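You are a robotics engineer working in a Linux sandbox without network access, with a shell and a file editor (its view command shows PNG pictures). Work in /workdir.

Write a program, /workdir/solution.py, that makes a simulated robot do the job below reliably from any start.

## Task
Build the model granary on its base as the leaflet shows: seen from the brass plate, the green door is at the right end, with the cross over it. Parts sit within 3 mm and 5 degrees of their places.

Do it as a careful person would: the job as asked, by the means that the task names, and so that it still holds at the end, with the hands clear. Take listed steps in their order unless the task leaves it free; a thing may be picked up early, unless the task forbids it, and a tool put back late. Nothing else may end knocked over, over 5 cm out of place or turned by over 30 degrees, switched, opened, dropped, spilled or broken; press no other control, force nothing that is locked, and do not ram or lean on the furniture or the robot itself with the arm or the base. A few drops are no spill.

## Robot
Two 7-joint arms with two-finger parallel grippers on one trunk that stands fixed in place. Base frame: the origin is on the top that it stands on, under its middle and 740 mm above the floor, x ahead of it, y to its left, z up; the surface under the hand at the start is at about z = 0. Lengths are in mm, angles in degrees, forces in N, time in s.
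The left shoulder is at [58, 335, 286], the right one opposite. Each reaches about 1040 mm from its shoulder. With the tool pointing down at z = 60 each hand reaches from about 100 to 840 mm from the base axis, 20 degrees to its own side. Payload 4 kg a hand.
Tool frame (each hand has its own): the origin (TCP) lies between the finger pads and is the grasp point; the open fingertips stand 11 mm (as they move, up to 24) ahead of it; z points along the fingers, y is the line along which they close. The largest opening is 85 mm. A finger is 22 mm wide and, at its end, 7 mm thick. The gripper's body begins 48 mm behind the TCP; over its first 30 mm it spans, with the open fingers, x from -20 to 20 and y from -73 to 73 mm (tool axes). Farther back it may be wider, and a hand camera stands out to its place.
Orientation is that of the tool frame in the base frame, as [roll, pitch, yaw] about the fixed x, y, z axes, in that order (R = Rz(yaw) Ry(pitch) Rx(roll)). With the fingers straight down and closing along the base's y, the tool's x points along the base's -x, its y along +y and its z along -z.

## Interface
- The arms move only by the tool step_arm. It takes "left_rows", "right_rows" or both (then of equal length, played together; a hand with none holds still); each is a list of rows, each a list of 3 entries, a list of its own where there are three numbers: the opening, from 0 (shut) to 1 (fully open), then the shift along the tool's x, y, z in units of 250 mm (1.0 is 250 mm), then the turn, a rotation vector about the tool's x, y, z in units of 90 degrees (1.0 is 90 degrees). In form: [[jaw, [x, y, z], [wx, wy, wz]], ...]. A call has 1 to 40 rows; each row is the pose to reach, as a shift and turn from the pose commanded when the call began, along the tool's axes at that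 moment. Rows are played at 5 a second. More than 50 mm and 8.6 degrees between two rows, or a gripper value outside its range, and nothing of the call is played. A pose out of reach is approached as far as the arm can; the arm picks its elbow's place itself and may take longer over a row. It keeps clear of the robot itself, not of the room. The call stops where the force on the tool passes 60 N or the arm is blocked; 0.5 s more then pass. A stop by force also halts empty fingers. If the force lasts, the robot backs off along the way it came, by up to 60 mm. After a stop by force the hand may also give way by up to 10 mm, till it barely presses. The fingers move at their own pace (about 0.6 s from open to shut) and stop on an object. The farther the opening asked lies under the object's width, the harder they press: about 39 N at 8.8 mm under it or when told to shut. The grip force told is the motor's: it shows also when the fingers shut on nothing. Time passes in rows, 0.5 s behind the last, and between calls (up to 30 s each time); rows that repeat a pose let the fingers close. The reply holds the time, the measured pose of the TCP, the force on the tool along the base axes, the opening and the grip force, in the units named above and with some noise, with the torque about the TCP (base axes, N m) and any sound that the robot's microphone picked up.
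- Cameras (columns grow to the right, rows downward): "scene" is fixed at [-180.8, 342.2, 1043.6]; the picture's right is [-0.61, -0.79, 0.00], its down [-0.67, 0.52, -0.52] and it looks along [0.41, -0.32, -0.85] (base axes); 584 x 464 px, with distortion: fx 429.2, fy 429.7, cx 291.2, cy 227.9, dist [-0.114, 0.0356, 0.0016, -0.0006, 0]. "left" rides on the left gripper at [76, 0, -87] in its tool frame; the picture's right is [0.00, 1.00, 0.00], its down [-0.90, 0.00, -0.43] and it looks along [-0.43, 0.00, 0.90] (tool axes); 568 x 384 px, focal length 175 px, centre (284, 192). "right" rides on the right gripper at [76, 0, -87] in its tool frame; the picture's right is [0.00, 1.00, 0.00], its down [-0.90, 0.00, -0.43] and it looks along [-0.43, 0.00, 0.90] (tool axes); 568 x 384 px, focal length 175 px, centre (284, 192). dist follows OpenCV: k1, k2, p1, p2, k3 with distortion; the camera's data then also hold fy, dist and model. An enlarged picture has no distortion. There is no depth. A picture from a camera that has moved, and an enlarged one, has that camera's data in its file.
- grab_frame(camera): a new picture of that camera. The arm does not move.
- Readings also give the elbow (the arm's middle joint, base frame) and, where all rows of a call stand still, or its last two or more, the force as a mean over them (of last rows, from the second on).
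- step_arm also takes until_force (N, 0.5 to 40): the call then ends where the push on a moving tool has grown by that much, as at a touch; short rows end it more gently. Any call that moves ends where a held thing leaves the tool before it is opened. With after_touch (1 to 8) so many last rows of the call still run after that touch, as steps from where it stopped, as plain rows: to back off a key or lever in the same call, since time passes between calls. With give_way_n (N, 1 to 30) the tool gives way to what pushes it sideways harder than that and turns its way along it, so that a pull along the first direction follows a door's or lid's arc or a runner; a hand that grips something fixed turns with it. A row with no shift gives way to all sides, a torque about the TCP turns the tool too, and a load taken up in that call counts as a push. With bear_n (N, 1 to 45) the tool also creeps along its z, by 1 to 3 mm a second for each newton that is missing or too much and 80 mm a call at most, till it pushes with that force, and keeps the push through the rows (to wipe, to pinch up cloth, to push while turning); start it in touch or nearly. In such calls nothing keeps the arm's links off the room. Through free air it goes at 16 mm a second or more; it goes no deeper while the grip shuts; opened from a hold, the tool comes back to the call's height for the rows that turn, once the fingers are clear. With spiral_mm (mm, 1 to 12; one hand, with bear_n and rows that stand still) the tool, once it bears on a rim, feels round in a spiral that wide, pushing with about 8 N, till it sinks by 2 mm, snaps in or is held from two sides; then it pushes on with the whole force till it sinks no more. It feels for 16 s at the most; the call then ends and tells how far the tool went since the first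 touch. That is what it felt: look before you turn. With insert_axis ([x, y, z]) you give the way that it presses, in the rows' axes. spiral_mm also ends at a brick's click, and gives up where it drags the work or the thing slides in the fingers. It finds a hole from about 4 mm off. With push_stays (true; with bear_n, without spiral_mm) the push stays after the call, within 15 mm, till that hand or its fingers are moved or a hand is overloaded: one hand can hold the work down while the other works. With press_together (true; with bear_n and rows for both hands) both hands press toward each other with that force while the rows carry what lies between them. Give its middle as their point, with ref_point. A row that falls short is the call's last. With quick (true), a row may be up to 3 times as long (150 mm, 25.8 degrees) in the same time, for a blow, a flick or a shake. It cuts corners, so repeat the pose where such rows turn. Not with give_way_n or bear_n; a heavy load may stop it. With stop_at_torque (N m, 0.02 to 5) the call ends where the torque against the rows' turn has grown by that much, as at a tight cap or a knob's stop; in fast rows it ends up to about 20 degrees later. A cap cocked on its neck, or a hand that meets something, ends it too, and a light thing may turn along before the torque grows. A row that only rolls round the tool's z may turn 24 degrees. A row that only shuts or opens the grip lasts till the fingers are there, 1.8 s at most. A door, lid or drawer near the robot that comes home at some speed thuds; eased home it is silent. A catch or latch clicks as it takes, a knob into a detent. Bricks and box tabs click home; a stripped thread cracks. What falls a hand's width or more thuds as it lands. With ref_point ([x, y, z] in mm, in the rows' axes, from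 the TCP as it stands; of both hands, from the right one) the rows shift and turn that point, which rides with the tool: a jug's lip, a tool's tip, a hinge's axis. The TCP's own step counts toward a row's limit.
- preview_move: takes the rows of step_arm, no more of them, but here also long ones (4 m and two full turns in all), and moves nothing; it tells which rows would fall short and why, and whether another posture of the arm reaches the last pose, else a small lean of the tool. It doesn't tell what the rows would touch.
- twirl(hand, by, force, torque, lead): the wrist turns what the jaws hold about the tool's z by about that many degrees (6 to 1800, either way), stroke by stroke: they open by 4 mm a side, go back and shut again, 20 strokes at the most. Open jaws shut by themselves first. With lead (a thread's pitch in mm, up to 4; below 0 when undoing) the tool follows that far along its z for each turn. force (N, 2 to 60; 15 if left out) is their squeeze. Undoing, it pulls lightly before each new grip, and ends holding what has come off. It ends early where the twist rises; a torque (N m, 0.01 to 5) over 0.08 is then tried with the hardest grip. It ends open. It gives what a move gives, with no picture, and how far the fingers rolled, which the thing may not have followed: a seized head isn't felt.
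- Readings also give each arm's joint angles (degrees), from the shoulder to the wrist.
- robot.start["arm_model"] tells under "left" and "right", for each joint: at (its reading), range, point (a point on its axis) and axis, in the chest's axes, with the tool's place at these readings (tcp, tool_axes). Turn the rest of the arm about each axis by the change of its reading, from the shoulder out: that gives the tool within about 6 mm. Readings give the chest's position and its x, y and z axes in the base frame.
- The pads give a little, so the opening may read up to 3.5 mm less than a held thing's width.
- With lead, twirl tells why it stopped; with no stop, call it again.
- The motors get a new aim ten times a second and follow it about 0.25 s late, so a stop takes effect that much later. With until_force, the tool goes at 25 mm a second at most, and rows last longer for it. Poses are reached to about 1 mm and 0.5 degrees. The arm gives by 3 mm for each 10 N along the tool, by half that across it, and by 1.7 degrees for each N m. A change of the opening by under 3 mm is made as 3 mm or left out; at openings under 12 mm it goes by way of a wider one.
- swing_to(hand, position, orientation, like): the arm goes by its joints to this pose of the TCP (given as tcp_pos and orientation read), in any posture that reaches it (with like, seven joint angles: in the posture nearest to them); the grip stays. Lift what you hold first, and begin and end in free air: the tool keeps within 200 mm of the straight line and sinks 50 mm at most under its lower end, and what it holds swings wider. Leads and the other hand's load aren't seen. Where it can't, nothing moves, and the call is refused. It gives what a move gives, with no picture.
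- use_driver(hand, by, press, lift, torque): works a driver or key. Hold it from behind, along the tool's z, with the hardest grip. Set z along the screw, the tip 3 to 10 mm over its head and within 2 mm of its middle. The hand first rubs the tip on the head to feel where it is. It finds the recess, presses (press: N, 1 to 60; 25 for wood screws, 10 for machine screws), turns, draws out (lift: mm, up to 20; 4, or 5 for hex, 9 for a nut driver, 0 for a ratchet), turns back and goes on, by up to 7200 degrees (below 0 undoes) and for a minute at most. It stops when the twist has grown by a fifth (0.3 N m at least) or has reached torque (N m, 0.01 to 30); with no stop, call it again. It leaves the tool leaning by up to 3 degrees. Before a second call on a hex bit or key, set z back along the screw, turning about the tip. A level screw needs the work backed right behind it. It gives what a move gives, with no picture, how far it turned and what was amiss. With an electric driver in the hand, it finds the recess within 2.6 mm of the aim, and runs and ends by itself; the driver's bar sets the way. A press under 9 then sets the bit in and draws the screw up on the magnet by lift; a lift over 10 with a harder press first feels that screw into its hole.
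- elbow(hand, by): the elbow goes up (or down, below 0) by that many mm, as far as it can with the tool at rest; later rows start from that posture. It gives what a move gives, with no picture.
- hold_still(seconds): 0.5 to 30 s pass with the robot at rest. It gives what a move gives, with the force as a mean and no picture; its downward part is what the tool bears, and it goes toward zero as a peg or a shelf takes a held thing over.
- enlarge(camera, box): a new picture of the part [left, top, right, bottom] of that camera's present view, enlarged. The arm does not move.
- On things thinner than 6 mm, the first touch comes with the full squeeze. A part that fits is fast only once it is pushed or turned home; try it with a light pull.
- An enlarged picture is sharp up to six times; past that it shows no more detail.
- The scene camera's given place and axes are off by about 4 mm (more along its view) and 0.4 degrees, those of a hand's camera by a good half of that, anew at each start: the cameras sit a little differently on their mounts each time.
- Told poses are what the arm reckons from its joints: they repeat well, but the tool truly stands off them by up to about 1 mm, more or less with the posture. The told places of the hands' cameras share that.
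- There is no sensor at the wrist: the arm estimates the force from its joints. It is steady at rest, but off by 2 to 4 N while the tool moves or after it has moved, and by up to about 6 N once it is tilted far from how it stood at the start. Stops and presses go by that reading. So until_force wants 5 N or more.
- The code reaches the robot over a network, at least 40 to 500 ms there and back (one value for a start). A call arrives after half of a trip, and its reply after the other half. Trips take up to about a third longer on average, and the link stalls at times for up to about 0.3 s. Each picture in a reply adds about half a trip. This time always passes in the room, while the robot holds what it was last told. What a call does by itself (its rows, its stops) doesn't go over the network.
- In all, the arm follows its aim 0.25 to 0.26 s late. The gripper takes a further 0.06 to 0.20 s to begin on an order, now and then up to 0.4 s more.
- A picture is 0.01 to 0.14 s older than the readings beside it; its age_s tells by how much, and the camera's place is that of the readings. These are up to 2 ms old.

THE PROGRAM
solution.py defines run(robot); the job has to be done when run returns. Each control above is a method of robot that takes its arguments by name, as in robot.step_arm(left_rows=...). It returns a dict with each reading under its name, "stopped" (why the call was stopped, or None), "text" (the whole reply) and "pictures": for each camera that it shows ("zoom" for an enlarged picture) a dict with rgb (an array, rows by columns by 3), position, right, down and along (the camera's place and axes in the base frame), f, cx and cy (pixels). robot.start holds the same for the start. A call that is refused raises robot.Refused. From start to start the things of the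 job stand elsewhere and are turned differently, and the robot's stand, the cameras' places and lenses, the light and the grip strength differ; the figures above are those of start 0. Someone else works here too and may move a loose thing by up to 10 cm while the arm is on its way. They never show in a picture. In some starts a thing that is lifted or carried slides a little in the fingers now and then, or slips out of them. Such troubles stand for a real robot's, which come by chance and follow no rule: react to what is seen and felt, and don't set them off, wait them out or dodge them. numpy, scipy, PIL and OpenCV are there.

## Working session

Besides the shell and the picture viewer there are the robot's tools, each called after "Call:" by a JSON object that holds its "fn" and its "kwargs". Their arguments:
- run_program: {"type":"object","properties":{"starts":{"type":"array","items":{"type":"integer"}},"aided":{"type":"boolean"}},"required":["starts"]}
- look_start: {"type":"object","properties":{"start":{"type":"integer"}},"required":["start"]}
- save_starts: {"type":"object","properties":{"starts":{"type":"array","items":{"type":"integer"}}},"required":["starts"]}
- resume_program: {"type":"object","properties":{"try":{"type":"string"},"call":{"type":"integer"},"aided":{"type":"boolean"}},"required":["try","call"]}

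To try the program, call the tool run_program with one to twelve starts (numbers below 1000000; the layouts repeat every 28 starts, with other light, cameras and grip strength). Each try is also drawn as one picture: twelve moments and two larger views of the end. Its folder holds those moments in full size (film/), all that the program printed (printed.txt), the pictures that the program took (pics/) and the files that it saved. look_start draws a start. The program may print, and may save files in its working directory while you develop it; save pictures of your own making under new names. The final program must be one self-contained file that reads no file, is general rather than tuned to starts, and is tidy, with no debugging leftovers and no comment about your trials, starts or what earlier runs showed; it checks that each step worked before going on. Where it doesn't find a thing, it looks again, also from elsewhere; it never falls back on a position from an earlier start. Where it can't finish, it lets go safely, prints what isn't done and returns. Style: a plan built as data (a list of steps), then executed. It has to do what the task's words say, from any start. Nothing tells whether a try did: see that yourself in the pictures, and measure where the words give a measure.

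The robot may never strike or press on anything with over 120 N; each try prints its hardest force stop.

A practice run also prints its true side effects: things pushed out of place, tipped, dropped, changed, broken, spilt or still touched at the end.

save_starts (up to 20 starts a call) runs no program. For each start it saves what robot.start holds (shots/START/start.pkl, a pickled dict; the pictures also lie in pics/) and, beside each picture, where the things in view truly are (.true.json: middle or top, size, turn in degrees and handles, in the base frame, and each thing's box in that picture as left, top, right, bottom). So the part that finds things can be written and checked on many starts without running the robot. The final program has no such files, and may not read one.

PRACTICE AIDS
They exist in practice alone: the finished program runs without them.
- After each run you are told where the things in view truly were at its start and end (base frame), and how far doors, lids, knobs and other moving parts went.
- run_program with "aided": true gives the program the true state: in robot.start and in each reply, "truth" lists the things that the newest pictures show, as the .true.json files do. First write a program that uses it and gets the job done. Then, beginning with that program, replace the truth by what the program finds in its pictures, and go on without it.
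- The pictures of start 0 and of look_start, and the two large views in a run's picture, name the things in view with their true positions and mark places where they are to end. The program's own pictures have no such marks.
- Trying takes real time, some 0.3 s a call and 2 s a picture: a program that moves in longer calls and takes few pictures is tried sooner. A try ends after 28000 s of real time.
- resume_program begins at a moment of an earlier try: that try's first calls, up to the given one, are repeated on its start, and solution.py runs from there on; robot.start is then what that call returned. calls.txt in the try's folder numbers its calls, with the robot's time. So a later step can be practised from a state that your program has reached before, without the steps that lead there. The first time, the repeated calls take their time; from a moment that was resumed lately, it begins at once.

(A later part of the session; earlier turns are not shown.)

View /workdir/v/a.png

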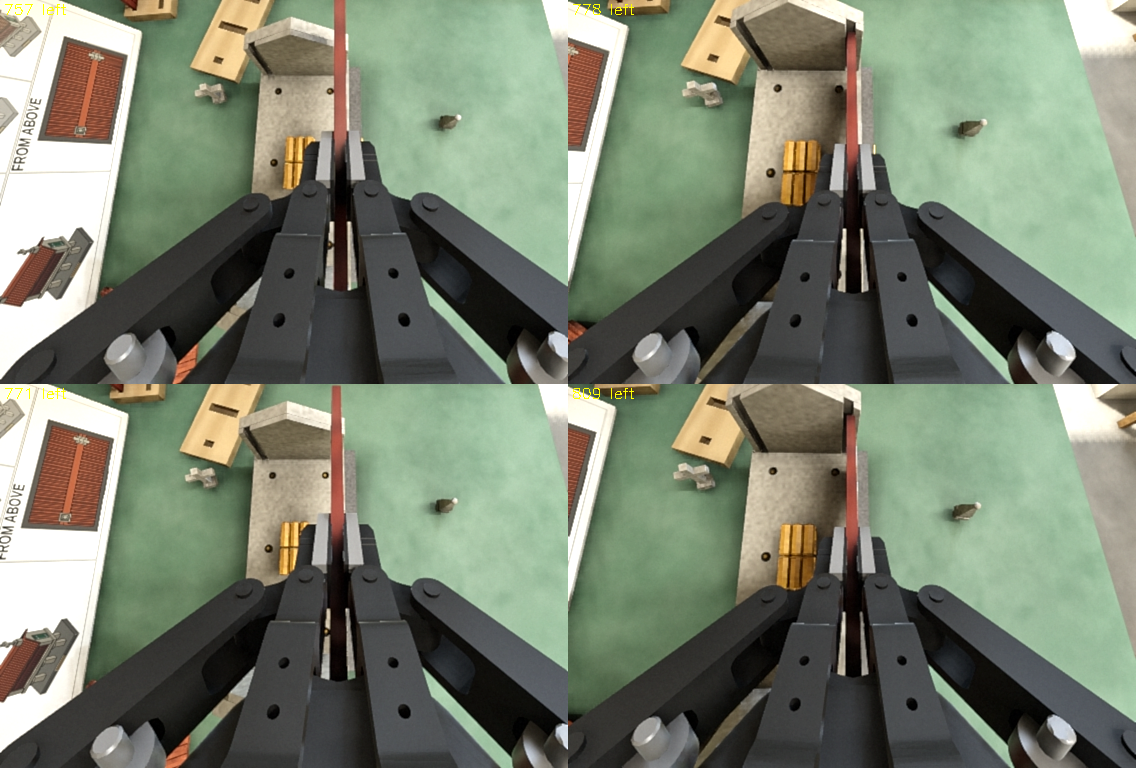

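```bash
cd /workdir; ls; wc -l src/*.py; cat src/a_geom.py src/b_grip.py src/c_parts.py
```

```text
bak
build.sh
core.py
dev.py
devlog.py
devtail.py
dg.py
e1.py
e10.py
e11.py
e12.py
e2.py
e3.py
e4.py
e5.py
e6.py
e7.py
e8.py
e9.py
ed.py
emb.py
ev.py
fake.py
geo.py
lay
lay2
lg.sh
lib0.py
m1.py
m2.py
m3.py
m4.py
m5.py
map.py
mk.sh
mklay.py
mont.py
mountL0.pkl
mountR0.pkl
pics
reg.py
rs.py
runs
sf.py
shots
sim.py
solution.py
src
start0
t1.py
t10.py
t11.py
t12.py
t13.py
t14.py
t15.py
t16.py
t2.py
t20.py
t21.py
t3.py
t30.py
t31.py
t32.py
t33.py
t34.py
t35.py
t36.py
t37.py
t38.py
t39.py
t4.py
t40.py
t41.py
t42.py
t43.py
t44.py
t5.py
t6.py
t7.py
t8.py
t9.py
th.py
ts.py
v
   232 src/a_geom.py
    30 src/b_grip.py
   125 src/c_parts.py
   208 src/d_fit.py
    48 src/e_table.py
   213 src/f_arm.py
   247 src/g_find.py
   362 src/h_cell.py
   267 src/i_plan.py
    34 src/j_steps.py
   239 src/k_build.py
   201 src/l_run.py
  2206 total
"""Build the model granary on its base, as its leaflet shows.

The hand cameras survey the table, and every thing is found by matching its known shape.  Each part
is then measured, picked up, measured again in the hand beside its seat, lowered by feel and checked.
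Lengths are in mm and angles in degrees; a pose is a 4 x 4 matrix in the robot's base frame.
"""
import contextlib
import functools
import itertools
from collections import Counter, namedtuple

import cv2
import numpy as np
from scipy import ndimage
from scipy.spatial import ConvexHull, cKDTree
from scipy.spatial.distance import cdist
from scipy.spatial.transform import Rotation

UP = np.array([0.0, 0.0, 1.0])
DOWN = np.diag([-1.0, 1.0, -1.0, 1.0])


class Trouble(Exception):
    """A step did not work."""


class Lost(Trouble):
    """A thing is not where it was last seen."""

    def __init__(self, thing, how="is not where it was"):
        super().__init__(f"the {thing.kind.name} {how}")
        self.thing = thing


# ---------------------------------------------------------------- poses

def shift(x=0.0, y=0.0, z=0.0):
    pose = np.eye(4)
    pose[:3, 3] = x, y, z
    return pose


def turn(x=0.0, y=0.0, z=0.0):
    """The pose turned by a rotation vector."""
    pose = np.eye(4)
    pose[:3, :3] = Rotation.from_rotvec([x, y, z], degrees=True).as_matrix()
    return pose


def inverse(pose):
    back = np.eye(4)
    back[:3, :3] = pose[:3, :3].T
    back[:3, 3] = -pose[:3, 3] @ pose[:3, :3]
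    return back


def carry(pose, points):
    return np.asarray(points, float) @ pose[:3, :3].T + pose[:3, 3]


def nudge(pose, move):
    """The pose shifted by move[:3] and turned about its own origin by move[3:], in base axes."""
    moved = turn(*move[3:]) @ pose
    moved[:3, 3] = pose[:3, 3] + move[:3]
    return moved


def offset(start, end):
    """The move that nudges one pose into another."""
    spin = Rotation.from_matrix(end[:3, :3] @ start[:3, :3].T).as_rotvec(degrees=True)
    return np.concatenate([end[:3, 3] - start[:3, 3], spin])


def apart(start, end):
    """Distance and angle between two poses."""
    move = offset(start, end)
    return np.linalg.norm(move[:3]), np.linalg.norm(move[3:])


def plumb(pose):
    """Whether a pose's z axis is vertical."""
    return abs(pose[2, 2]) > 0.9995


def levelled(pose, slack):
    """The pose with its z axis made vertical, if that takes less than so many degrees."""
    lean = np.degrees(np.cross(pose[:3, 2], np.sign(pose[2, 2]) * UP))
    return nudge(pose, np.r_[0, 0, 0, lean]) if np.linalg.norm(lean) < slack else pose


def unit(vectors):
    return vectors / (np.linalg.norm(vectors, axis=-1, keepdims=True) + 1e-12)


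def bearing(vector):
    return np.degrees(np.arctan2(vector[1], vector[0]))


def wrap(angle):
    return (angle + 180.0) % 360.0 - 180.0


# ---------------------------------------------------------------- shapes

def box(x, y, z):
    """Corners of a box; each extent is a pair of bounds or a centred width."""
    spans = [span if np.ndim(span) else (-span / 2, span / 2) for span in (x, y, z)]
    return np.array(list(itertools.product(*spans)), float)


def oblong(width, depth, z, x=0.0, y=0.0):
    return np.array([[x + a * width / 2, y + b * depth / 2, z] for a, b in ((-1, -1), (1, -1), (1, 1), (-1, 1))])


def circle(diameter, z, x=0.0, y=0.0, sides=24):
    angles = np.arange(sides) * 2 * np.pi / sides
    return np.column_stack([x + diameter / 2 * np.cos(angles), y + diameter / 2 * np.sin(angles), np.full(sides, z)])


def loft(*outlines):
    return np.vstack(outlines)


def slab(x, profile):
    """A (y, z) profile drawn out along x."""
    return np.array([[end, y, z] for end in x for y, z in profile], float)


def mirrored(points, axis):
    return points * np.where(np.arange(3) == axis, -1, 1)


class Solid:
    """A convex piece, as its face planes and the edges between them."""

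    def __init__(self, corners):
        hull = ConvexHull(corners)
        self.corners = hull.points[hull.vertices]
        self.planes = np.unique(hull.equations.round(5) + 0.0, axis=0)
        self.triangles = hull.points[hull.simplices]
        self.edges = []
        for face, others in enumerate(hull.neighbors):
            for k, other in enumerate(others):
                normals = hull.equations[[face, other], :3]
                if other > face and normals[0] @ normals[1] < 0.99999:
                    self.edges.append([*hull.points[np.delete(hull.simplices[face], k)], *normals])
        self.edges = np.array(self.edges)


class Shape:
    """Convex pieces, and marks: outlines of holes and panels, each with the normal of its face."""

    def __init__(self, pieces, marks=()):
        self.solids = [Solid(piece) for piece in pieces]
        self.corners = np.vstack([solid.corners for solid in self.solids])
        self.centre = (self.corners.min(0) + self.corners.max(0)) / 2
        self.radius = np.linalg.norm(self.corners - self.centre, axis=1).max()
        edges = [edge for solid in self.solids for edge in solid.edges]
        edges += [[a, b, normal, normal] for outline, normal in marks for a, b in zip(outline, np.roll(outline, 1, 0))]
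        self.edges = np.array(edges, float)
        planes = np.vstack([solid.planes for solid in self.solids])
        self.normals, self.levels = planes[:, :3], planes[:, 3:]
        self.runs = [slice(*run) for run in itertools.pairwise(np.cumsum([0] + [len(solid.planes) for solid in self.solids]))]
        self._skins = {}

    def distance(self, points):
        """At most the distance to the surface; below zero inside."""
        heights = self.normals @ points.T + self.levels
        return np.min([heights[run].max(0) for run in self.runs], axis=0)

    def blocks(self, eye, points):
        """Which of the points this shape hides from the eye."""
        slope = self.normals @ (points - eye).T
        reach = -(self.normals @ eye[:, None] + self.levels + 0.15) / np.where(np.abs(slope) < 1e-9, 1e-9, slope)
        enter, leave = np.where(slope <= -1e-9, np.maximum(reach, 0.0), 0.0), np.where(slope > -1e-9, np.minimum(reach, 1.0), 1.0)
        return np.any([enter[run].max(0) < leave[run].min(0) for run in self.runs], axis=0)

    def skin(self, spacing):
        """Points spread over the surface."""
        if spacing not in self._skins:
            points = []
            for a, b, c in np.vstack([solid.triangles for solid in self.solids]):
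                steps = int(np.ceil(max(np.linalg.norm(side) for side in (b - a, c - a, c - b)) * 2 / spacing))
                i, j = np.triu_indices(steps + 1)
                points.append(a + np.outer(i, b - a) / steps + np.outer(steps - j, c - a) / steps)
            points = np.vstack([self.corners] + points)
            first = np.unique(np.round(points / spacing), axis=0, return_index=True)[1]
            self._skins[spacing] = points[np.union1d(first, np.arange(len(self.corners)))]
        return self._skins[spacing]


Body = namedtuple("Body", "shape pose")


def lowest(body):
    return carry(body.pose, body.shape.corners)[:, 2].min()


def strut(start, end, diameter):
    """A round bar between two points."""
    across = unit(np.cross(end - start, [0.1, 0.2, 1.0]))
    ring = circle(diameter, 0.0, sides=8)[:, :2] @ [across, np.cross(unit(end - start), across)]
    return loft(start + ring, end + ring)


def spheres(bodies):
    """The middles and radii of spheres round the bodies."""
    middles = [pose[:3, :3] @ shape.centre + pose[:3, 3] for shape, pose in bodies]
    return np.reshape(middles, (-1, 3)), np.array([shape.radius for shape, _ in bodies])


def hidden(eye, points, bodies):
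    """Which of the points the bodies hide from the eye."""
    covered = np.zeros(len(points), bool)
    middles, radii = spheres(bodies)
    along = (middles - eye) @ unit(points - eye).T
    nearest = np.clip(along, 0.0, np.linalg.norm(points - eye, axis=1))
    near = nearest * (2 * along - nearest) > (((middles - eye) ** 2).sum(1) - radii ** 2)[:, None]
    for k in np.flatnonzero(near.any(1)):
        doubtful, back = near[k] & ~covered, inverse(bodies[k].pose)
        covered[doubtful] = bodies[k].shape.blocks(carry(back, eye), carry(back, points[doubtful]))
    return covered


def clearance(points, bodies, enough):
    """How near the points come to the bodies, if that is less than enough."""
    middles, radii = spheres(bodies)
    near = cdist(middles, points) < radii[:, None] + max(enough, 0.0)
    gaps = [bodies[k].shape.distance(carry(inverse(bodies[k].pose), points[near[k]])).min() for k in np.flatnonzero(near.any(1))]
    return min([enough] + gaps)


# ---------------------------------------------------------------- the gripper

OPENING = 85.0
WRIST = 309.5
_grippers = {}


def fingertip(width):
    """How far the fingertips stand ahead of the TCP at an opening."""
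    return 24.2 - 57.15 + np.sqrt(57.15 ** 2 - (width / 2 - 5.3) ** 2)


def gripper(width):
    """The hand's shape at an opening, as (fingers, everything behind them)."""
    width = round(2 * width) / 2
    if width not in _grippers:
        y, z = width / 2, fingertip(width)
        finger = [box(22, (y, y + 7.5), (z - 37.5, z)), box(16, (y + 7.5, y + 14.5), (z - 40, z - 7))]
        linkage = slab((-19.5, 19.5), [(y + 1, z - 39), (y + 17, z - 38), (y + 34, z - 47), (73, -70), (70, -96), (8, -80)])
        hand = [linkage, mirrored(linkage, 1), box(40, 84, (-95, -47)),
                loft(circle(80, -85, sides=10), circle(80, -230, sides=10)),
                loft(circle(80, -230, sides=10), circle(110, -300, sides=10), circle(100, -360, sides=10)),
                box((-57, -30), 34, (-123, -81)), box((35, 80), 96, (-176, -135))]
        _grippers[width] = Shape(finger + [mirrored(piece, 1) for piece in finger]), Shape(hand)
    return _grippers[width]


CAMERA_CASE = Shape([box((38, 98), 28, (-125, -80))])


# ---------------------------------------------------------------- the kit

# Fingers that close along one of a thing's axes, their tips so deep past a point of it and so far to the side.
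Grip = namedtuple("Grip", "point axis width depths cost asides", defaults=[0.0, (0, -4, 4, -7.5, 7.5)])
Grasp = namedtuple("Grasp", "tool width cost")
CLOSING = {"x": turn(z=-90) @ DOWN, "y": DOWN, "z": turn(x=90) @ DOWN, "x+y": turn(z=-45) @ DOWN, "x-y": turn(z=45) @ DOWN}
GAP = 13.0


class Kind:
    """A sort of thing: its shape and paint, how many turns about z look alike, where fingers can take it,
    how else it may rest, and what it carries at the start."""

    def __init__(self, name, shape, paint, turns, grips=(), rests=(), cargo=()):
        self.name, self.shape, self.paint, self.grips, self.cargo = name, shape, paint, grips, cargo
        self.small = shape.radius < 50.0
        self.regrasp = 8.0 if turns > 2 else 20.0 if self.small else 1000.0
        self.symmetries = np.array([turn(z=360.0 * k / turns) for k in range(turns)])
        self.rests = [shift(z=-carry(rest, shape.corners)[:, 2].min()) @ rest for rest in (np.eye(4), *rests)]

    def loaded_skin(self, spacing):
        return np.vstack([self.shape.skin(spacing)] + [carry(place, part.shape.skin(spacing)) for part, place in self.cargo])

    def grasps(self):
        """Tool poses in the thing's frame: each grip, from either side, tilted about the line of closing."""
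        skin, found = self.loaded_skin(1.5 if self.small else 3.0), []
        for grip in self.grips:
            sides = (0, 180) if len(self.symmetries) == 1 or grip.axis == "z" else (0,)
            for side, tilt, depth, aside in itertools.product(sides, range(-170, 181, 10), grip.depths, grip.asides):
                tips = shift(*grip.point) @ CLOSING[grip.axis] @ turn(z=side) @ turn(y=tilt) @ shift(aside, 0.0, depth)
                x, y, z = carry(inverse(tips), skin).T
                width = 2 * np.abs(y[(np.abs(x) < 12.5) & (z < 1.5) & (z > -39.0) & (np.abs(y) < grip.width / 2 + GAP)]).max()
                if width < grip.width + 2.0:
                    tool = tips @ shift(z=-fingertip(width))
                    hand = [Body(gripper(width)[1], tool)] + [Body(shape, tool) for shape in (*gripper(width + GAP), CAMERA_CASE)]
                    if clearance(skin, hand, 1.5) >= 1.5:
                        found.append(Grasp(tool, width, grip.cost + (aside / 6) ** 2 + 0.7 * grip.depths.index(depth)))
        return found


def gable_shape(panels):
    slope = 28.0 / 47.0
    inner = [(-34.5, 0), (34.5, 0), (34.5, 94 - 34.5 * slope), (0, 94), (-34.5, 94 - 34.5 * slope)]
    rib = box((-8, -2.7), (41.75, 47), (0, 66.5))
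    pieces = [slab((-2.7, 8), [(-47, 0), (47, 0), (47, 66), (0, 94), (-47, 66)]), slab((-8, -2.7), inner),
              rib, mirrored(rib, 1), box(9.4, 40, (-10, 0))]
    marks = [(np.array([[8.3, y, z] for y, z in ((left, low), (right, low), (right, high), (left, high))]), np.eye(3)[0])
             for left, right, low, high in panels]
    return Shape(pieces, marks)


def finial_shape(*top):
    return Shape([loft(oblong(5, 9, 0), box(8, 12, (1.5, 10.1))), box(16.1, 16.1, (10.1, 18.2)), *top])


SOCKETS = [(x, y) for x in (-78.0, 0.0, 78.0) for y in (-29.1, 29.1)]
ENDS = (103.8, -103.8)
ROOF_SLOPE = slab((-121.4, 121.4), [(0, 40.25), (60.2, 4.65), (58.1, 0), (0, 34.6)])
BALL = loft(*(circle(8.2 * np.cos(a), 50.2 + 4.1 * np.sin(a), sides=12) for a in np.radians(range(-75, 76, 30))))

BASE = Kind("base", Shape([box(270, 140, (0, 22)), box(70, (-70.5, -70), (4, 19))],
                          [(oblong(15, 15, 22, x, y), UP) for x, y in SOCKETS]), "grey", 1)
PILLAR = Kind("pillar", Shape([box(13.5, 13.5, (0, 10.6)), loft(oblong(23.1, 23.1, 10.6), oblong(17.3, 17.3, 56)),
                               loft(circle(5.9, 56, sides=12), circle(5.9, 74, sides=12), circle(2.9, 77, sides=12))]),
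              "grey", 4, [Grip((0, 0, 44), "x", 20.0, (14, 7)), Grip((0, 0, 24), "x", 22.0, (7,), 4.0, (0,))],
              [turn(y=angle) for angle in (93.65, 72, 50, 115)])
CAPSTONE = Kind("capstone", Shape([loft(circle(41.5, 0), circle(41.9, 7.55), circle(7.3, 10.5))], [(circle(7.3, 10.55, sides=12), UP)]),
                "grey", 24, [Grip((0, 0, 4.4), "x", 41.5, (3.2, 2.2, 1.2), 0.0, (0, -4, 4, -7, 7, -9, 9))], [turn(y=180)])
FLOOR = Kind("floor", Shape([box(232, 100, (0, 12)), box(47, 25, (12, 36.5))],
                            [(circle(8.2, 12, x, y, 12), UP) for x, y in SOCKETS] + [(oblong(10.4, 41, 12, x), UP) for x in ENDS]),
             "grey", 2, [Grip((0, 0, 24), "y", 25.0, (9, 5)), Grip((0, 0, 24), "x", 47.0, (9, 5), 0.4), Grip((0, 40, 6), "z", 12.0, (8,), 9.0, (0,))])
GABLE_GRIPS = [Grip((0, 0, 72), "x", 16.0, (14,)), Grip((0, 0, -6), "y", 40.0, (4, 2), 2.0, (0, -4, 4, -7, 7, -9, 9)),
               *(Grip((0, y, z), "x", 16.0, (12,), cost, (0,)) for y in (-22, 22) for z, cost in ((62, 0.6), (30, 2.0)))]
DOOR_GABLE = Kind("door gable", gable_shape([(-18, 18, 3.5, 59)]), "grey", 1, GABLE_GRIPS, [turn(y=90), turn(y=-90)])
PLAIN_GABLE = Kind("plain gable", gable_shape([]), "grey", 1, GABLE_GRIPS, [turn(y=90), turn(y=-90)])
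WALL = Kind("wall", Shape([box(199.3, 6.1, (0, 64.5))]), "red", 2,
            [*(Grip((x, 0, 54), "y", 6.1, (14, 6), (x / 50) ** 2, (0,)) for x in (0, 35, -35, 70, -70, 88, -88)),
             *(Grip((x, 0, 32.25), "z", 64.5, (2, 1), 1.0, (0, -4, 4)) for x in (0, 45, 85))], [turn(x=90)])
ROOF = Kind("roof", Shape([ROOF_SLOPE, mirrored(ROOF_SLOPE, 1), box(186.5, 13.8, (35, 51.2))]
                          + [box((x - 10.4, x + 10.4), 20.85, (35, 57.25)) for x in ENDS],
                          [(oblong(8.95, 12.9, 57.25, x), UP) for x in ENDS]), "red", 2, [Grip((0, 0, 45), "y", 13.8, (5, 3))])
CROSS = Kind("cross", finial_shape(box(7.9, 7.9, (18.2, 60)), box(7.9, 34, (40.1, 47))), "grey", 2,
             [Grip((0, 0, 44), "x", 7.9, (14, 4)), Grip((0, 0, 43.5), "y", 34.0, (9, 3), 0.4), Grip((0, 0, 14), "y", 16.1, (5, 2), 2.0)],
             [turn(y=angle) for angle in (95, 72, 50)])
PINNACLE = Kind("pinnacle", finial_shape(loft(box(14.1, 14.1, (18.2, 27.2)), oblong(4.8, 4.8, 47)), BALL), "grey", 2,
                [*(Grip((0, 0, 18), axis, 16.1, (5, 2)) for axis in "xy"), *(Grip((0, 0, 15), axis, 22.8, (5,), 4.0, (0, -4, 4)) for axis in ("x+y", "x-y"))],
                [turn(y=angle) for angle in (97, 72, 50)])
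GABLE_RACK = Kind("gable rack", Shape([box(210, 70, (0, 16.6))], [(oblong(9, 13, 16.6, x), UP) for x in (-82, 82)]), "wood", 2,
                  [Grip((x, 0, 10), "y", 70.0, (6, 2)) for x in (92, 75)], cargo=[(PLAIN_GABLE, turn(z=yaw) @ shift(28, 0, 16.6)) for yaw in (0, 180)])
WALL_RACK = Kind("wall rack", Shape([box(221.3, 70.6, (0, 16.4))]), "wood", 2,
                 [Grip((x, 20, 60.7), "y", 6.1, (14, 6), (x / 30) ** 2, (0,)) for x in (-70, -35, 0, 35, 70)], cargo=[(WALL, shift(0, y, 6.7)) for y in (-20, 20)])
TRAY = Kind("tray", Shape([box(149.5, 93, (0, 16.4))]), "wood", 2)
LEAFLET = Kind("leaflet", Shape([slab((-211, 211), [(-96, 0), (95, 0), (95, 4), (60, 262), (55, 264.5), (-96, 3)])]), "grey", 2, rests=[turn(z=180)])
MAST = Shape([loft(circle(96, 0, sides=12), circle(96, 100, sides=12)), box((-110, 84), 70, (98, 125)),
              loft(circle(46, 125, sides=8), circle(46, 700, -60, sides=8))])


Panel = namedtuple("Panel", "name inner outer normal area hue")


def lattice(xs, ys, zs):
    return np.array(list(itertools.product(xs, ys, zs)), float)


BRASS_PLATE = Panel("brass plate", lattice(range(-28, 29, 8), [-70.6], (9, 11.5, 14)), lattice((-70, -60, -50, 50, 60, 70), [-70.6], (9, 11.5, 14)),
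                    np.array([0.0, -1.0, 0.0]), 1050.0, np.array([1.0, 0.0, -1.0]))
GREEN_DOOR = Panel("green door", lattice([8.4], (-10, -4, 4, 10), range(12, 53, 8)), lattice([8.4], (-38, -30, 30, 38), range(12, 53, 8)),
                   np.array([1.0, 0.0, 0.0]), 2000.0, np.array([-1.0, 1.0, 0.0]))


class Thing:
    """One thing, where it was last seen.  A built part has a place on the base; an unwanted one is to be set aside."""

    def __init__(self, kind, pose):
        self.kind, self.shape, self.pose = kind, kind.shape, pose
        self.place = self.carrier = None
        self.lost = self.unwanted = self.shifted = False
        self.refusals = 0

    @property
    def body(self):
        return Body(self.shape, self.pose)
```

```bash
cd /workdir; cat src/d_fit.py src/e_table.py src/f_arm.py
```

```text
# ---------------------------------------------------------------- pictures and fitting shapes to them

class View:
    """A picture with its camera's pose (x right, y down, z ahead) and whatever of the robot is in the way."""

    def __init__(self, picture, mount=np.eye(4), screens=()):
        self.rgb, self.focus = picture["rgb"], picture["f"]
        self.centre = np.array([picture["cx"], picture["cy"]]) - 0.5
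        self.size = np.array(self.rgb.shape[1::-1])
        self.lens = np.array([[self.focus, 0.0, self.centre[0]], [0.0, self.focus, self.centre[1]], [0.0, 0.0, 1.0]])
        if "dist" in picture:
            self.rgb = cv2.undistort(self.rgb, self.lens, np.array(picture["dist"]))
        self.told = shift(*picture["position"])
        self.told[:3, :3] = Rotation.from_matrix(np.column_stack([picture[key] for key in ("right", "down", "along")])).as_matrix()
        self.remount(mount)
        self.screens = list(screens)
        self.tint = self.paints = self._smooth = None

    def remount(self, mount):
        self.pose = self.told @ mount
        self.eye = self.pose[:3, 3]

    def project(self, points):
        local = (points - self.eye) @ self.pose[:3, :3]
        return self.centre + self.focus * local[..., :2] / np.maximum(local[..., 2:], 1e-3)

    def shows(self, pixels, margin=0):
        return ((pixels >= margin) & (pixels <= self.size - 1 - margin)).all(-1)

    def silhouette(self, bodies):
        """The pixels that the bodies cover."""
        mask = np.zeros(self.size[::-1], np.uint8)
        for shape, pose in bodies:
            middle = (carry(pose, shape.centre) - self.eye) @ self.pose[:3, :3]
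            slack = shape.radius * np.hypot(self.focus, self.size.max() + np.abs(self.centre).max())
            if np.any(np.abs(self.focus * middle[:2] + (self.centre - self.size / 2) * middle[2]) > self.size / 2 * middle[2] + slack):
                continue
            for solid in shape.solids:
                ends = carry(pose, solid.edges[:, :2])
                depth = (ends - self.eye) @ self.pose[:3, 2] - 15.0
                ends, depth = ends[depth.max(1) > 0], depth[depth.max(1) > 0]
                if len(ends):
                    behind = np.minimum(depth, 0.0) / np.minimum(depth - depth[:, ::-1], -1e-9)
                    pixels = self.project(ends + behind[..., None] * (ends[:, ::-1] - ends)).reshape(-1, 2)
                    cv2.fillConvexPoly(mask, cv2.convexHull(np.round(pixels * 4).astype(np.int32)), 1, shift=2)
        return mask > 0

    def colours(self, pixels):
        if self._smooth is None:
            self._smooth = cv2.GaussianBlur(self.rgb.astype(np.uint16) * 256, (0, 0), 0.7)
        flat = pixels.reshape(len(pixels), -1, 2).astype(np.float32)
        found = cv2.remap(self._smooth, flat, None, cv2.INTER_LINEAR, borderMode=cv2.BORDER_REPLICATE)
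        return found.reshape(pixels.shape[:-1] + (3,)) / np.float32(256.0)


Trace = namedtuple("Trace", "points pixels normals levers contrast scale")
Fit = namedtuple("Fit", "pose support count")


def edge_points(body, view, others, pitch):
    """Points on those edges of a body that the view shows, and the stretch of edge that each stands for."""
    shape, pose = body
    ends, normals = carry(pose, shape.edges[:, :2]), shape.edges[:, 2:] @ pose[:3, :3].T
    facing = np.einsum("ekj,ej->ek", normals, unit(view.eye - ends.mean(1)))
    sharp = np.einsum("ej,ej->e", normals[:, 0], normals[:, 1])
    sharp = (sharp < 0.8) | (sharp > 0.99999)
    ends = ends[(facing.max(1) > 0.08) & sharp | (facing.max(1) > 0) & (facing.min(1) <= 0) & ~sharp]
    ends = ends[((ends - view.eye) @ view.pose[:3, 2] > 20).all(1)]
    lengths = np.linalg.norm(np.diff(view.project(ends), axis=1)[:, 0], axis=1)
    counts = np.where(lengths > 1.0, np.clip(np.round(lengths / pitch), 1, 300), 0).astype(int)
    edge = np.repeat(np.arange(len(ends)), counts)
    stretch = (ends[edge, 1] - ends[edge, 0]) / counts[edge, None]
    points = ends[edge, 0] + stretch * (np.arange(len(edge)) - (np.cumsum(counts) - counts)[edge] + 0.5)[:, None]
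    keep = view.shows(view.project(points), 3)
    keep[keep] = ~hidden(view.eye, points[keep], [body, *others, *view.screens])
    return points[keep], stretch[keep]


def trace(body, view, others, reach, pitch):
    """The contrast across a body's edges, out to reach pixels, and how a move of the body shifts each edge."""
    points, stretch = edge_points(body, view, others, pitch)
    if not len(points):
        return None
    pixels = view.project(points)
    along = view.project(points + stretch / 2) - view.project(points - stretch / 2)
    normals = unit(along) @ np.array([[0.0, 1.0], [-1.0, 0.0]])
    across = np.arange(-reach - 1, reach + 2)[:, None, None] * normals[:, None, None]
    strips = pixels[:, None, None] + across + np.linspace(-0.4, 0.4, 5)[:, None] * along[:, None, None]
    profile = view.colours(strips).mean(2)
    contrast = np.linalg.norm(profile[:, 2:] - profile[:, :-2], axis=2) / (0.02 * profile[:, 1:-1].mean(2) + 2.0)
    pull = np.stack([((view.project(points + 0.01 * axis) - pixels) * normals).sum(1) / 0.01 for axis in np.eye(3)], 1)
    levers = np.hstack([pull, np.radians(np.cross(points - body.pose[:3, 3], pull))])
    return Trace(points, pixels, normals, levers, contrast, np.linalg.norm(pull, axis=1))


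def traces(body, views, others, reach, pitch=7.0):
    found = [one for one in (trace(body, view, others, reach, pitch) for view in views) if one]
    return Trace(*map(np.concatenate, zip(*found))) if found else None


def edginess(contrast):
    """From 0 for grain to 1 for a plain edge."""
    return contrast ** 2 / (contrast ** 2 + 9.0)


def nearest_edges(found):
    """For each point, the offset in pixels of the edge that suits it best, and how plain that edge is."""
    contrast = found.contrast
    reach = contrast.shape[1] // 2
    before, middle, after = contrast[:, :-2], contrast[:, 1:-1], contrast[:, 2:]
    offsets = np.arange(1 - reach, reach)
    merit = np.where((middle >= before) & (middle > after), edginess(middle), 0.0)
    rows, best = np.arange(len(merit)), (merit * np.exp(-(offsets / reach) ** 2 * 1.5)).argmax(1)
    before, middle, after = before[rows, best], middle[rows, best], after[rows, best]
    fraction = np.clip((after - before) / np.maximum(2 * (2 * middle - before - after), 1e-6), -0.5, 0.5)
    return offsets[best] + fraction, merit[rows, best]


def search(body, views, others, axes):
    """The best pose within the moves spanned by the columns of axes, by random trials on a blurred edge score."""
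    dice = np.random.default_rng(0)
    pose = body.pose
    for share in (1.0, 0.35):
        probe = traces(Body(body.shape, pose), views, others, 1, 14.0)
        if probe is None:
            break
        reach = int(np.clip(np.percentile(np.abs(probe.levers @ axes).sum(1), 80) * share, 4, 90))
        found = traces(Body(body.shape, pose), views, others, reach, max(7.0, len(probe.points) / 25.0))
        merit = edginess(found.contrast)
        merit = merit * (found.contrast >= ndimage.maximum_filter1d(found.contrast, 3, axis=1))
        merit = ndimage.maximum_filter1d(merit, 1 + 2 * (reach // 20), axis=1)
        merit = np.pad(ndimage.gaussian_filter1d(merit, 0.6 + reach / 25, axis=1), ((0, 0), (1, 1)))
        levers = (found.levers @ axes).astype(np.float32)
        rows = np.arange(len(merit)) * merit.shape[1]
        trials = dice.uniform(-share, share, (4000, axes.shape[1]))
        trials[0] = 0.0
        for spread in (0.12, 0.05, 0.02, 0.0):
            places = np.clip(trials.astype(np.float32) @ levers.T + (reach + 1.5), 0, 2 * reach + 2).astype(int)
            scores = merit.ravel()[places + rows].mean(1) * (1.0 - 0.05 * (trials ** 2).mean(1))
            best = trials[np.argsort(-scores)[:20]]
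            trials = np.vstack([best, best.repeat(40, 0) + dice.normal(0, spread * share, (800, axes.shape[1]))])
        pose = nudge(pose, axes @ best[0])
    return pose


def solve(levers, offsets, merit, strayed, tolerance):
    """The step that takes up most of the offsets, heeding neither stray ones nor moves that they leave open."""
    step = np.zeros(len(strayed))
    for _ in range(6):
        weighted = levers.T * merit / (1.0 + ((offsets - levers @ step) / tolerance) ** 2) ** 2 / 4.0
        step = np.linalg.solve(weighted @ levers + np.eye(len(step)), weighted @ offsets - strayed)
    return step


def settle(body, views, others, axes, prior):
    """The pose that lays the body's edges on the nearest ones in the views, staying loosely near the prior."""
    pose, support, count = body.pose, 0.0, 0
    for reach in (6, 4, 3):
        found = traces(Body(body.shape, pose), views, others, reach)
        if found is None:
            return Fit(pose, 0.0, 0)
        offsets, merit = nearest_edges(found)
        levers = found.levers @ axes
        strayed = np.linalg.lstsq(axes, offset(prior, pose), rcond=None)[0]
        step = solve(levers, offsets, merit, strayed, reach / 4)
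        pose = nudge(pose, axes @ step)
        support, count = np.mean(merit * np.exp(-((offsets - levers @ step) / 1.5) ** 2)), len(merit)
    return Fit(pose, support, count)


def freedom(slack, frame=np.eye(4), pivot=np.zeros(3)):
    """Moves of the given sizes along a frame's axes, and about them at a pivot off the origin, as columns; a size of zero leaves one out."""
    moves = np.kron(np.eye(2), frame[:3, :3]) * slack
    moves[:3] += np.radians(np.cross(pivot, moves[3:].T).T)
    return moves[:, np.array(slack) > 0]


def fit(body, views, others, wide, fine):
    """Search for a body within the wide moves, then settle it with the fine ones."""
    pose = body.pose if wide is None else search(body, views, others, wide)
    return settle(Body(body.shape, pose), views, others, fine, body.pose)


def calibrate(views, bodies):
    """How one camera sits on its mount, from its views of bodies that stand on the table."""
    poses, mount = [body.pose for body in bodies], np.zeros(6)
    sliding = freedom((4.0, 4.0, 0.0, 0.0, 0.0, 2.0))
    slack = np.array([3.0, 3.0, 5.0, 0.3, 0.3, 0.3])
    for reach in (18, 14, 12, 10, 8, 6, 5, 4, 3, 3):
        for view in views:
            view.remount(nudge(np.eye(4), mount))
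        placed = [Body(body.shape, pose) for body, pose in zip(bodies, poses)]
        levers, offsets, merits = [np.zeros((0, 6 + 3 * len(bodies)))], [[]], [[]]
        for view, (k, body) in itertools.product(views, enumerate(placed)):
            found = trace(body, view, placed[:k] + placed[k + 1:], reach, 14.0)
            if found:
                pull, rows = found.levers[:, :3], np.zeros((len(found.points), levers[0].shape[1]))
                rows[:, :6] = -np.hstack([pull, np.radians(np.cross(found.points - view.eye, pull))]) @ freedom(slack, view.pose)
                rows[:, 6 + 3 * k:9 + 3 * k] = found.levers @ sliding
                for collected, values in zip((levers, offsets, merits), (rows, *nearest_edges(found))):
                    collected.append(values)
        strayed = np.concatenate([mount / slack, np.zeros(3 * len(bodies))])
        step = solve(*map(np.concatenate, (levers, offsets, merits)), strayed, reach / 4)
        mount = mount + step[:6] * slack
        poses = [nudge(pose, sliding @ move) for pose, move in zip(poses, step[6:].reshape(-1, 3))]
    return nudge(np.eye(4), mount)


# ---------------------------------------------------------------- the table top

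class Grid:
    """Square cells over a part of the table, as the pixels of a map: x along its rows, y down its columns."""

    def __init__(self, low, high, cell):
        self.low, self.cell = np.array(low, float), cell
        self.size = tuple(int(count) for count in np.ceil((np.array(high) - low) / cell))
        self.points = np.stack(np.meshgrid(*map(np.arange, self.size)), -1) * cell + self.low

    def rectify(self, view, image, level):
        """The view's image laid on the plane at that height; zero where it shows nothing."""
        plane = np.array([[self.cell, 0, self.low[0]], [0, self.cell, self.low[1]], [0, 0, level], [0, 0, 1]])
        mapping = view.lens @ inverse(view.pose)[:3] @ plane
        flat = cv2.warpPerspective(image, mapping, self.size, flags=cv2.INTER_LINEAR | cv2.WARP_INVERSE_MAP)
        if (oblong(*self.size, 1.0, *np.divide(self.size, 2)) @ mapping[2]).min() < 0.0:
            flat[np.less.outer(mapping[2, 1] * np.arange(self.size[1]), -mapping[2, 0] * np.arange(self.size[0]) - mapping[2, 2])] = 0
        return flat


def tints(view):
    """How much greener than red, and than blue, each pixel is."""
    logs = np.log(cv2.GaussianBlur(view.rgb.astype(np.float32), (0, 0), 0.8) + 6.0)
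    return logs[..., 1] - logs[..., 0], logs[..., 1] - logs[..., 2]


def table_tint(views):
    """The tints of the green table top in one camera's views."""
    red, blue = np.concatenate([np.reshape(tints(view), (2, -1))[:, ::7].copy() for view in views], axis=1)
    counts, bounds = np.histogram(red, 40, (0.1, 0.5))
    green = np.abs(red - bounds[ndimage.gaussian_filter1d(counts, 2.0, mode="constant").argmax()]) < 0.05
    return np.median(red[green]), np.median(blue[green])


def table_outline(views):
    """The corners of the rectangle round all the table top that the views show."""
    grid = Grid((-1000, -1600), (1800, 1600), 8.0)
    green = np.zeros(grid.size[::-1], bool)
    for view in views:
        mask = ndimage.binary_opening(tints(view)[0] > table_tint([view])[0] - 0.09, iterations=2)
        green |= grid.rectify(view, mask.astype(np.float32), 0.0) > 0.5
    labels, count = ndimage.label(ndimage.binary_closing(ndimage.binary_opening(green, iterations=2), iterations=5))
    if not count:
        raise Trouble("the table is not in view")
    points = grid.points[labels == 1 + np.bincount(labels.ravel())[1:].argmax()]
    return cv2.boxPoints(cv2.minAreaRect(points.astype(np.float32))).astype(float)


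# ---------------------------------------------------------------- one arm

UPPER_ARM, FOREARM, FULL_REACH = 421.0, 314.5, 728.0


def between(start, end, step):
    """Poses along the straight way from one pose to another, the last included."""
    move = offset(start, end)
    count = int(max(1, np.ceil(np.linalg.norm(move[:3]) / step), np.ceil(np.linalg.norm(move[3:]) / 7.0)))
    return [nudge(start, move * k / count) for k in range(1, count + 1)]


class Arm:
    """Moves one hand, and takes its pictures."""

    def __init__(self, robot, name):
        self.robot, self.name = robot, name
        model = robot.start["arm_model"][name]
        self.shoulder = np.array([*model["point"][0][:2], model["point"][1][2]]) + robot.start["chest position"]
        self.side = np.sign(self.shoulder[1])
        self.column = Shape([loft(*(circle(98, z, *self.shoulder[:2], 12) for z in (0, 335)))])
        self.mount = np.eye(4)
        self.tint = self.load = self.held = self.grasp = None
        self.shunned, self.waits = [], False
        self.read(robot.start)
        self.aim, self.jaw = self.pose, min(self.width, OPENING)
        self.lens = inverse(self.pose) @ View(robot.start["pictures"][name]).told

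    def read(self, reply):
        self.pose = shift(*reply[self.name + "_tcp_pos"])
        self.pose[:3, :3] = Rotation.from_euler("xyz", reply[self.name + "_orientation"], degrees=True).as_matrix()
        self.width = reply[self.name + "_gripper_width"]
        self.squeeze = reply[self.name + "_finger_force"]
        self.force = np.array(reply[self.name + "_ft_force"])
        self.joints = np.array(reply[self.name + "_joint angles"])
        self.elbow = np.array(reply[self.name + "_elbow"])

    def rows(self, poses):
        rows, spin = [], np.zeros(3)
        for pose in poses:
            move = offset(np.eye(4), inverse(self.aim) @ pose)
            spin = min((move[3:] + 360.0 * k * unit(move[3:]) for k in (0, -1, 1)), key=lambda s: np.linalg.norm(s - spin))
            rows.append([self.jaw / OPENING, (move[:3] / 250).tolist(), (spin / 90).tolist()])
        return {self.name + "_rows": rows}

    def can_follow(self, poses):
        """Whether the robot's own preview finds the poses in reach and clear of itself."""
        try:
            reply = self.robot.preview_move(**self.rows(poses))
        except self.robot.Refused:
            return False
        return not any("short" in key for key in reply)

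    def follow(self, poses, **options):
        """Play the poses as rows; returns why the arm stopped early, if it did."""
        while poses:
            count = next((k for k, pose in enumerate(poses[:40]) if apart(self.aim, pose)[1] > 120.0), 40)
            part, poses = poses[:count], poses[count:]
            reply = self.robot.step_arm(**self.rows(part), **options)
            self.read(reply)
            distance, angle = apart(self.pose, part[-1])
            stopped = reply["stopped"] or ("fell short" if distance > 4.0 or angle > 2.0 else None)
            self.aim = self.pose if stopped or options.get("bear_n") else part[-1]
            self.watch_load(stopped)
            if stopped:
                return stopped
        return None

    def watch_load(self, stopped):
        """Keep up with where the held part is, and notice if it has gone."""
        if self.load:
            part = self.load
            part.pose = self.pose @ self.held
            if self.width < self.grasp.width - 4.5 or "left the tool" in (stopped or ""):
                self.load = None
                raise Lost(part, "slipped out of the fingers")

    def move(self, goal, step=40.0, **options):
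        return self.follow(between(self.aim, goal, step), **options)

    def home_in(self, goal, step=8.0):
        """Move to a pose, and take up what the readings then show to be left."""
        for _ in range(5):
            self.move(goal, step)
            error = offset(self.pose, goal)
            if np.abs(error[:2] @ self.level_axes()).max() < 0.55 and np.abs(error[3:]).max() < 0.45:
                return
            self.aim = self.pose

    def level_axes(self):
        """The line of closing and the one across it, on the table's plane."""
        return turn(z=bearing(self.pose[:, 1]))[:2, :2]

    def set_jaw(self, width):
        self.jaw = float(np.clip(width, 0.0, OPENING))
        self.follow([self.aim])

    def untwist(self):
        """Bring the elbow back over the line from shoulder to wrist; the tool ends where it began."""
        like = self.joints.copy()
        like[0], like[2] = -self.side * bearing(carry(self.aim, -WRIST * UP) - self.shoulder), 0.0
        angles = Rotation.from_matrix(self.aim[:3, :3]).as_euler("xyz", degrees=True)
        try:
            reply = self.robot.swing_to(hand=self.name, position=self.aim[:3, 3].tolist(), orientation=angles.tolist(), like=like.tolist())
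        except self.robot.Refused:
            return
        self.read(reply)
        self.aim = self.pose if reply["stopped"] else self.aim
        self.watch_load(reply["stopped"])

    def polar(self, pose):
        """A pose about the shoulder: radius, azimuth, height, the tool's lean (two) and its spin from mid range."""
        reach = pose[:2, 3] - self.shoulder[:2]
        local = turn(z=-bearing(reach)) @ pose
        axis = np.cross(-UP, local[:3, 2])
        lean = unit(axis) * np.degrees(np.arctan2(np.linalg.norm(axis), -local[2, 2]))
        spin = bearing((turn(*-lean) @ local)[:3, 0])
        return np.array([np.linalg.norm(reach), bearing(reach), pose[2, 3], lean[0], lean[1], spin])

    def cartesian(self, polar):
        radius, azimuth, height, lean_x, lean_y, spin = polar
        foot = shift(*self.shoulder[:2]) @ turn(z=azimuth) @ shift(radius, 0.0, height)
        return foot @ turn(lean_x, lean_y) @ turn(z=spin + 180.0) @ DOWN

    def polar_now(self):
        polar = self.polar(self.aim)
        wound = -self.side * (self.joints[6] + self.joints[4] * np.cos(np.radians(self.joints[5])))
        polar[5] = wound + wrap(polar[5] - wound)
        return polar

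    def arc(self, start, end, rate=1.0):
        """Poses from one polar pose to another, so many to a row's length; the last is included."""
        change = end - start
        length = np.linalg.norm([change[0], np.radians(change[1]) * max(start[0], end[0]), change[2]])
        angle = np.linalg.norm(change[3:5]) + abs(change[5] + change[1]) + 0.3 * abs(change[1])
        count = int(np.ceil(rate * max(length / 42.0, angle / 7.5)))
        return [self.cartesian(start + change * k / count) for k in range(1, count + 1)]

    def raised(self, polar, height):
        """The polar pose at another height, drawn in as far as the arm's reach asks."""
        polar = np.array([polar[0], polar[1], height, *polar[3:]])
        while polar[0] > 400.0 and np.linalg.norm(carry(self.cartesian(polar), -WRIST * UP) - self.shoulder) > FULL_REACH - 3.0:
            polar[0] -= 5.0
        return polar

    def postures(self, poses):
        """For tool poses: how awkward the best posture is (0 is easy, infinite is none), and where its elbow lies."""
        poses = np.asarray(poses)[:, None]
        tool = poses[..., :3, 2]
        reach = poses[..., :3, 3] - WRIST * tool - self.shoulder
        span = np.linalg.norm(reach, axis=-1, keepdims=True)
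        ahead = reach / span
        side = unit(np.cross(UP, ahead))
        out = np.minimum((span ** 2 + UPPER_ARM ** 2 - FOREARM ** 2) / (2 * span), UPPER_ARM - 0.1)
        swivel = np.radians(np.arange(-60.0, 61.0, 10.0))[:, None]
        elbow = out * ahead + np.sqrt(UPPER_ARM ** 2 - out ** 2) * (np.cos(swivel) * np.cross(ahead, side) + np.sin(swivel) * side)
        fore = unit(reach - elbow)
        hinge, wrist = unit(np.cross(elbow, fore)), unit(np.cross(fore, tool))
        cosines = [(hinge * wrist).sum(-1), (fore * tool).sum(-1), -(wrist * poses[..., :3, 1]).sum(-1)]
        roll, bend, spin = np.degrees(np.arccos(np.clip(cosines, -1, 1)))
        span = span[..., 0]
        cost = (swivel[:, 0] / 1.2) ** 2 + (roll / 120.0) ** 2
        for excess in ((20.0 - bend) / 15.0, (bend - 100.0) / 12.0, (spin - 135.0) / 25.0, (span - 700.0) / 28.0, (275.0 - span) / 23.0):
            cost += np.maximum(excess, 0.0) ** 2
        cost[(roll > 160.0) | (bend > 113.0) | (spin > 168.0) | (span < 252.0) | (span > FULL_REACH)] = np.inf
        return cost.min(1), self.shoulder + elbow[np.arange(len(cost)), cost.argmin(1)]

    def strain(self, poses, hovers):
        """How awkward it is to work at tool poses, coming from others."""
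        strain = np.maximum(self.postures(poses)[0], self.postures(hovers)[0])
        strain += (np.maximum(-self.side * poses[:, 1, 3] - 40.0, 0.0) / 110.0) ** 2
        for shunned in self.shunned:
            near = np.linalg.norm(poses[:, :2, 3] - shunned[:2, 3], axis=1) < 70.0
            strain += near * np.where(np.einsum("kij,ij->k", poses[:, :3, :3], shunned[:3, :3]) > 2.9, 30.0, 6.0)
        return strain

    def links(self, pose, elbow):
        """The arm from the table to the wrist."""
        pieces = [self.column.corners, strut(self.shoulder, elbow, 120), strut(elbow, carry(pose, -WRIST * UP), 110)]
        return Body(Shape(pieces), np.eye(4))

    def hand(self, pose, width):
        """The gripper at a pose, with what it holds."""
        bodies = [Body(shape, pose) for shape in gripper(width)]
        return bodies + ([Body(self.load.shape, pose @ self.held)] if self.load else [])

    def bodies(self):
        """The whole arm as it stands."""
        return [self.links(self.pose, self.elbow)] + [Body(shape, self.pose) for shape in (*gripper(self.width), CAMERA_CASE)]

    def view_from(self, pose):
        """A blank view with the tool at a pose, to tell what it would show."""
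        axes = dict(zip(("right", "down", "along", "position"), (pose @ self.lens)[:3].T))
        blank = dict(axes, rgb=np.zeros((384, 568, 3), np.uint8), f=175.3, cx=284.0, cy=192.0)
        return View(blank, self.mount, self.hand(pose, self.width))

    def enlarge(self, box_):
        reply = self.robot.enlarge(camera=self.name, box=[float(side) for side in box_])
        view = View(reply["pictures"]["zoom"], self.mount)
        self.pose = view.told @ inverse(self.lens)
        view.screens = self.hand(self.pose, self.width)
        view.tint = self.tint
        return view

    def photograph(self, points):
        """A picture enlarged as far as it can be with the points in it."""
        whole = self.view_from(self.pose)
        pixels = np.clip(whole.project(points), 0, whole.size)
        half = whole.size / 2 * np.clip((np.ptp(pixels, axis=0) / whole.size).max(), 1 / 6, 1.0)
        middle = np.clip((pixels.min(0) + pixels.max(0)) / 2, half, whole.size - half)
        return self.enlarge([*(middle - half), *(middle + half)])
```

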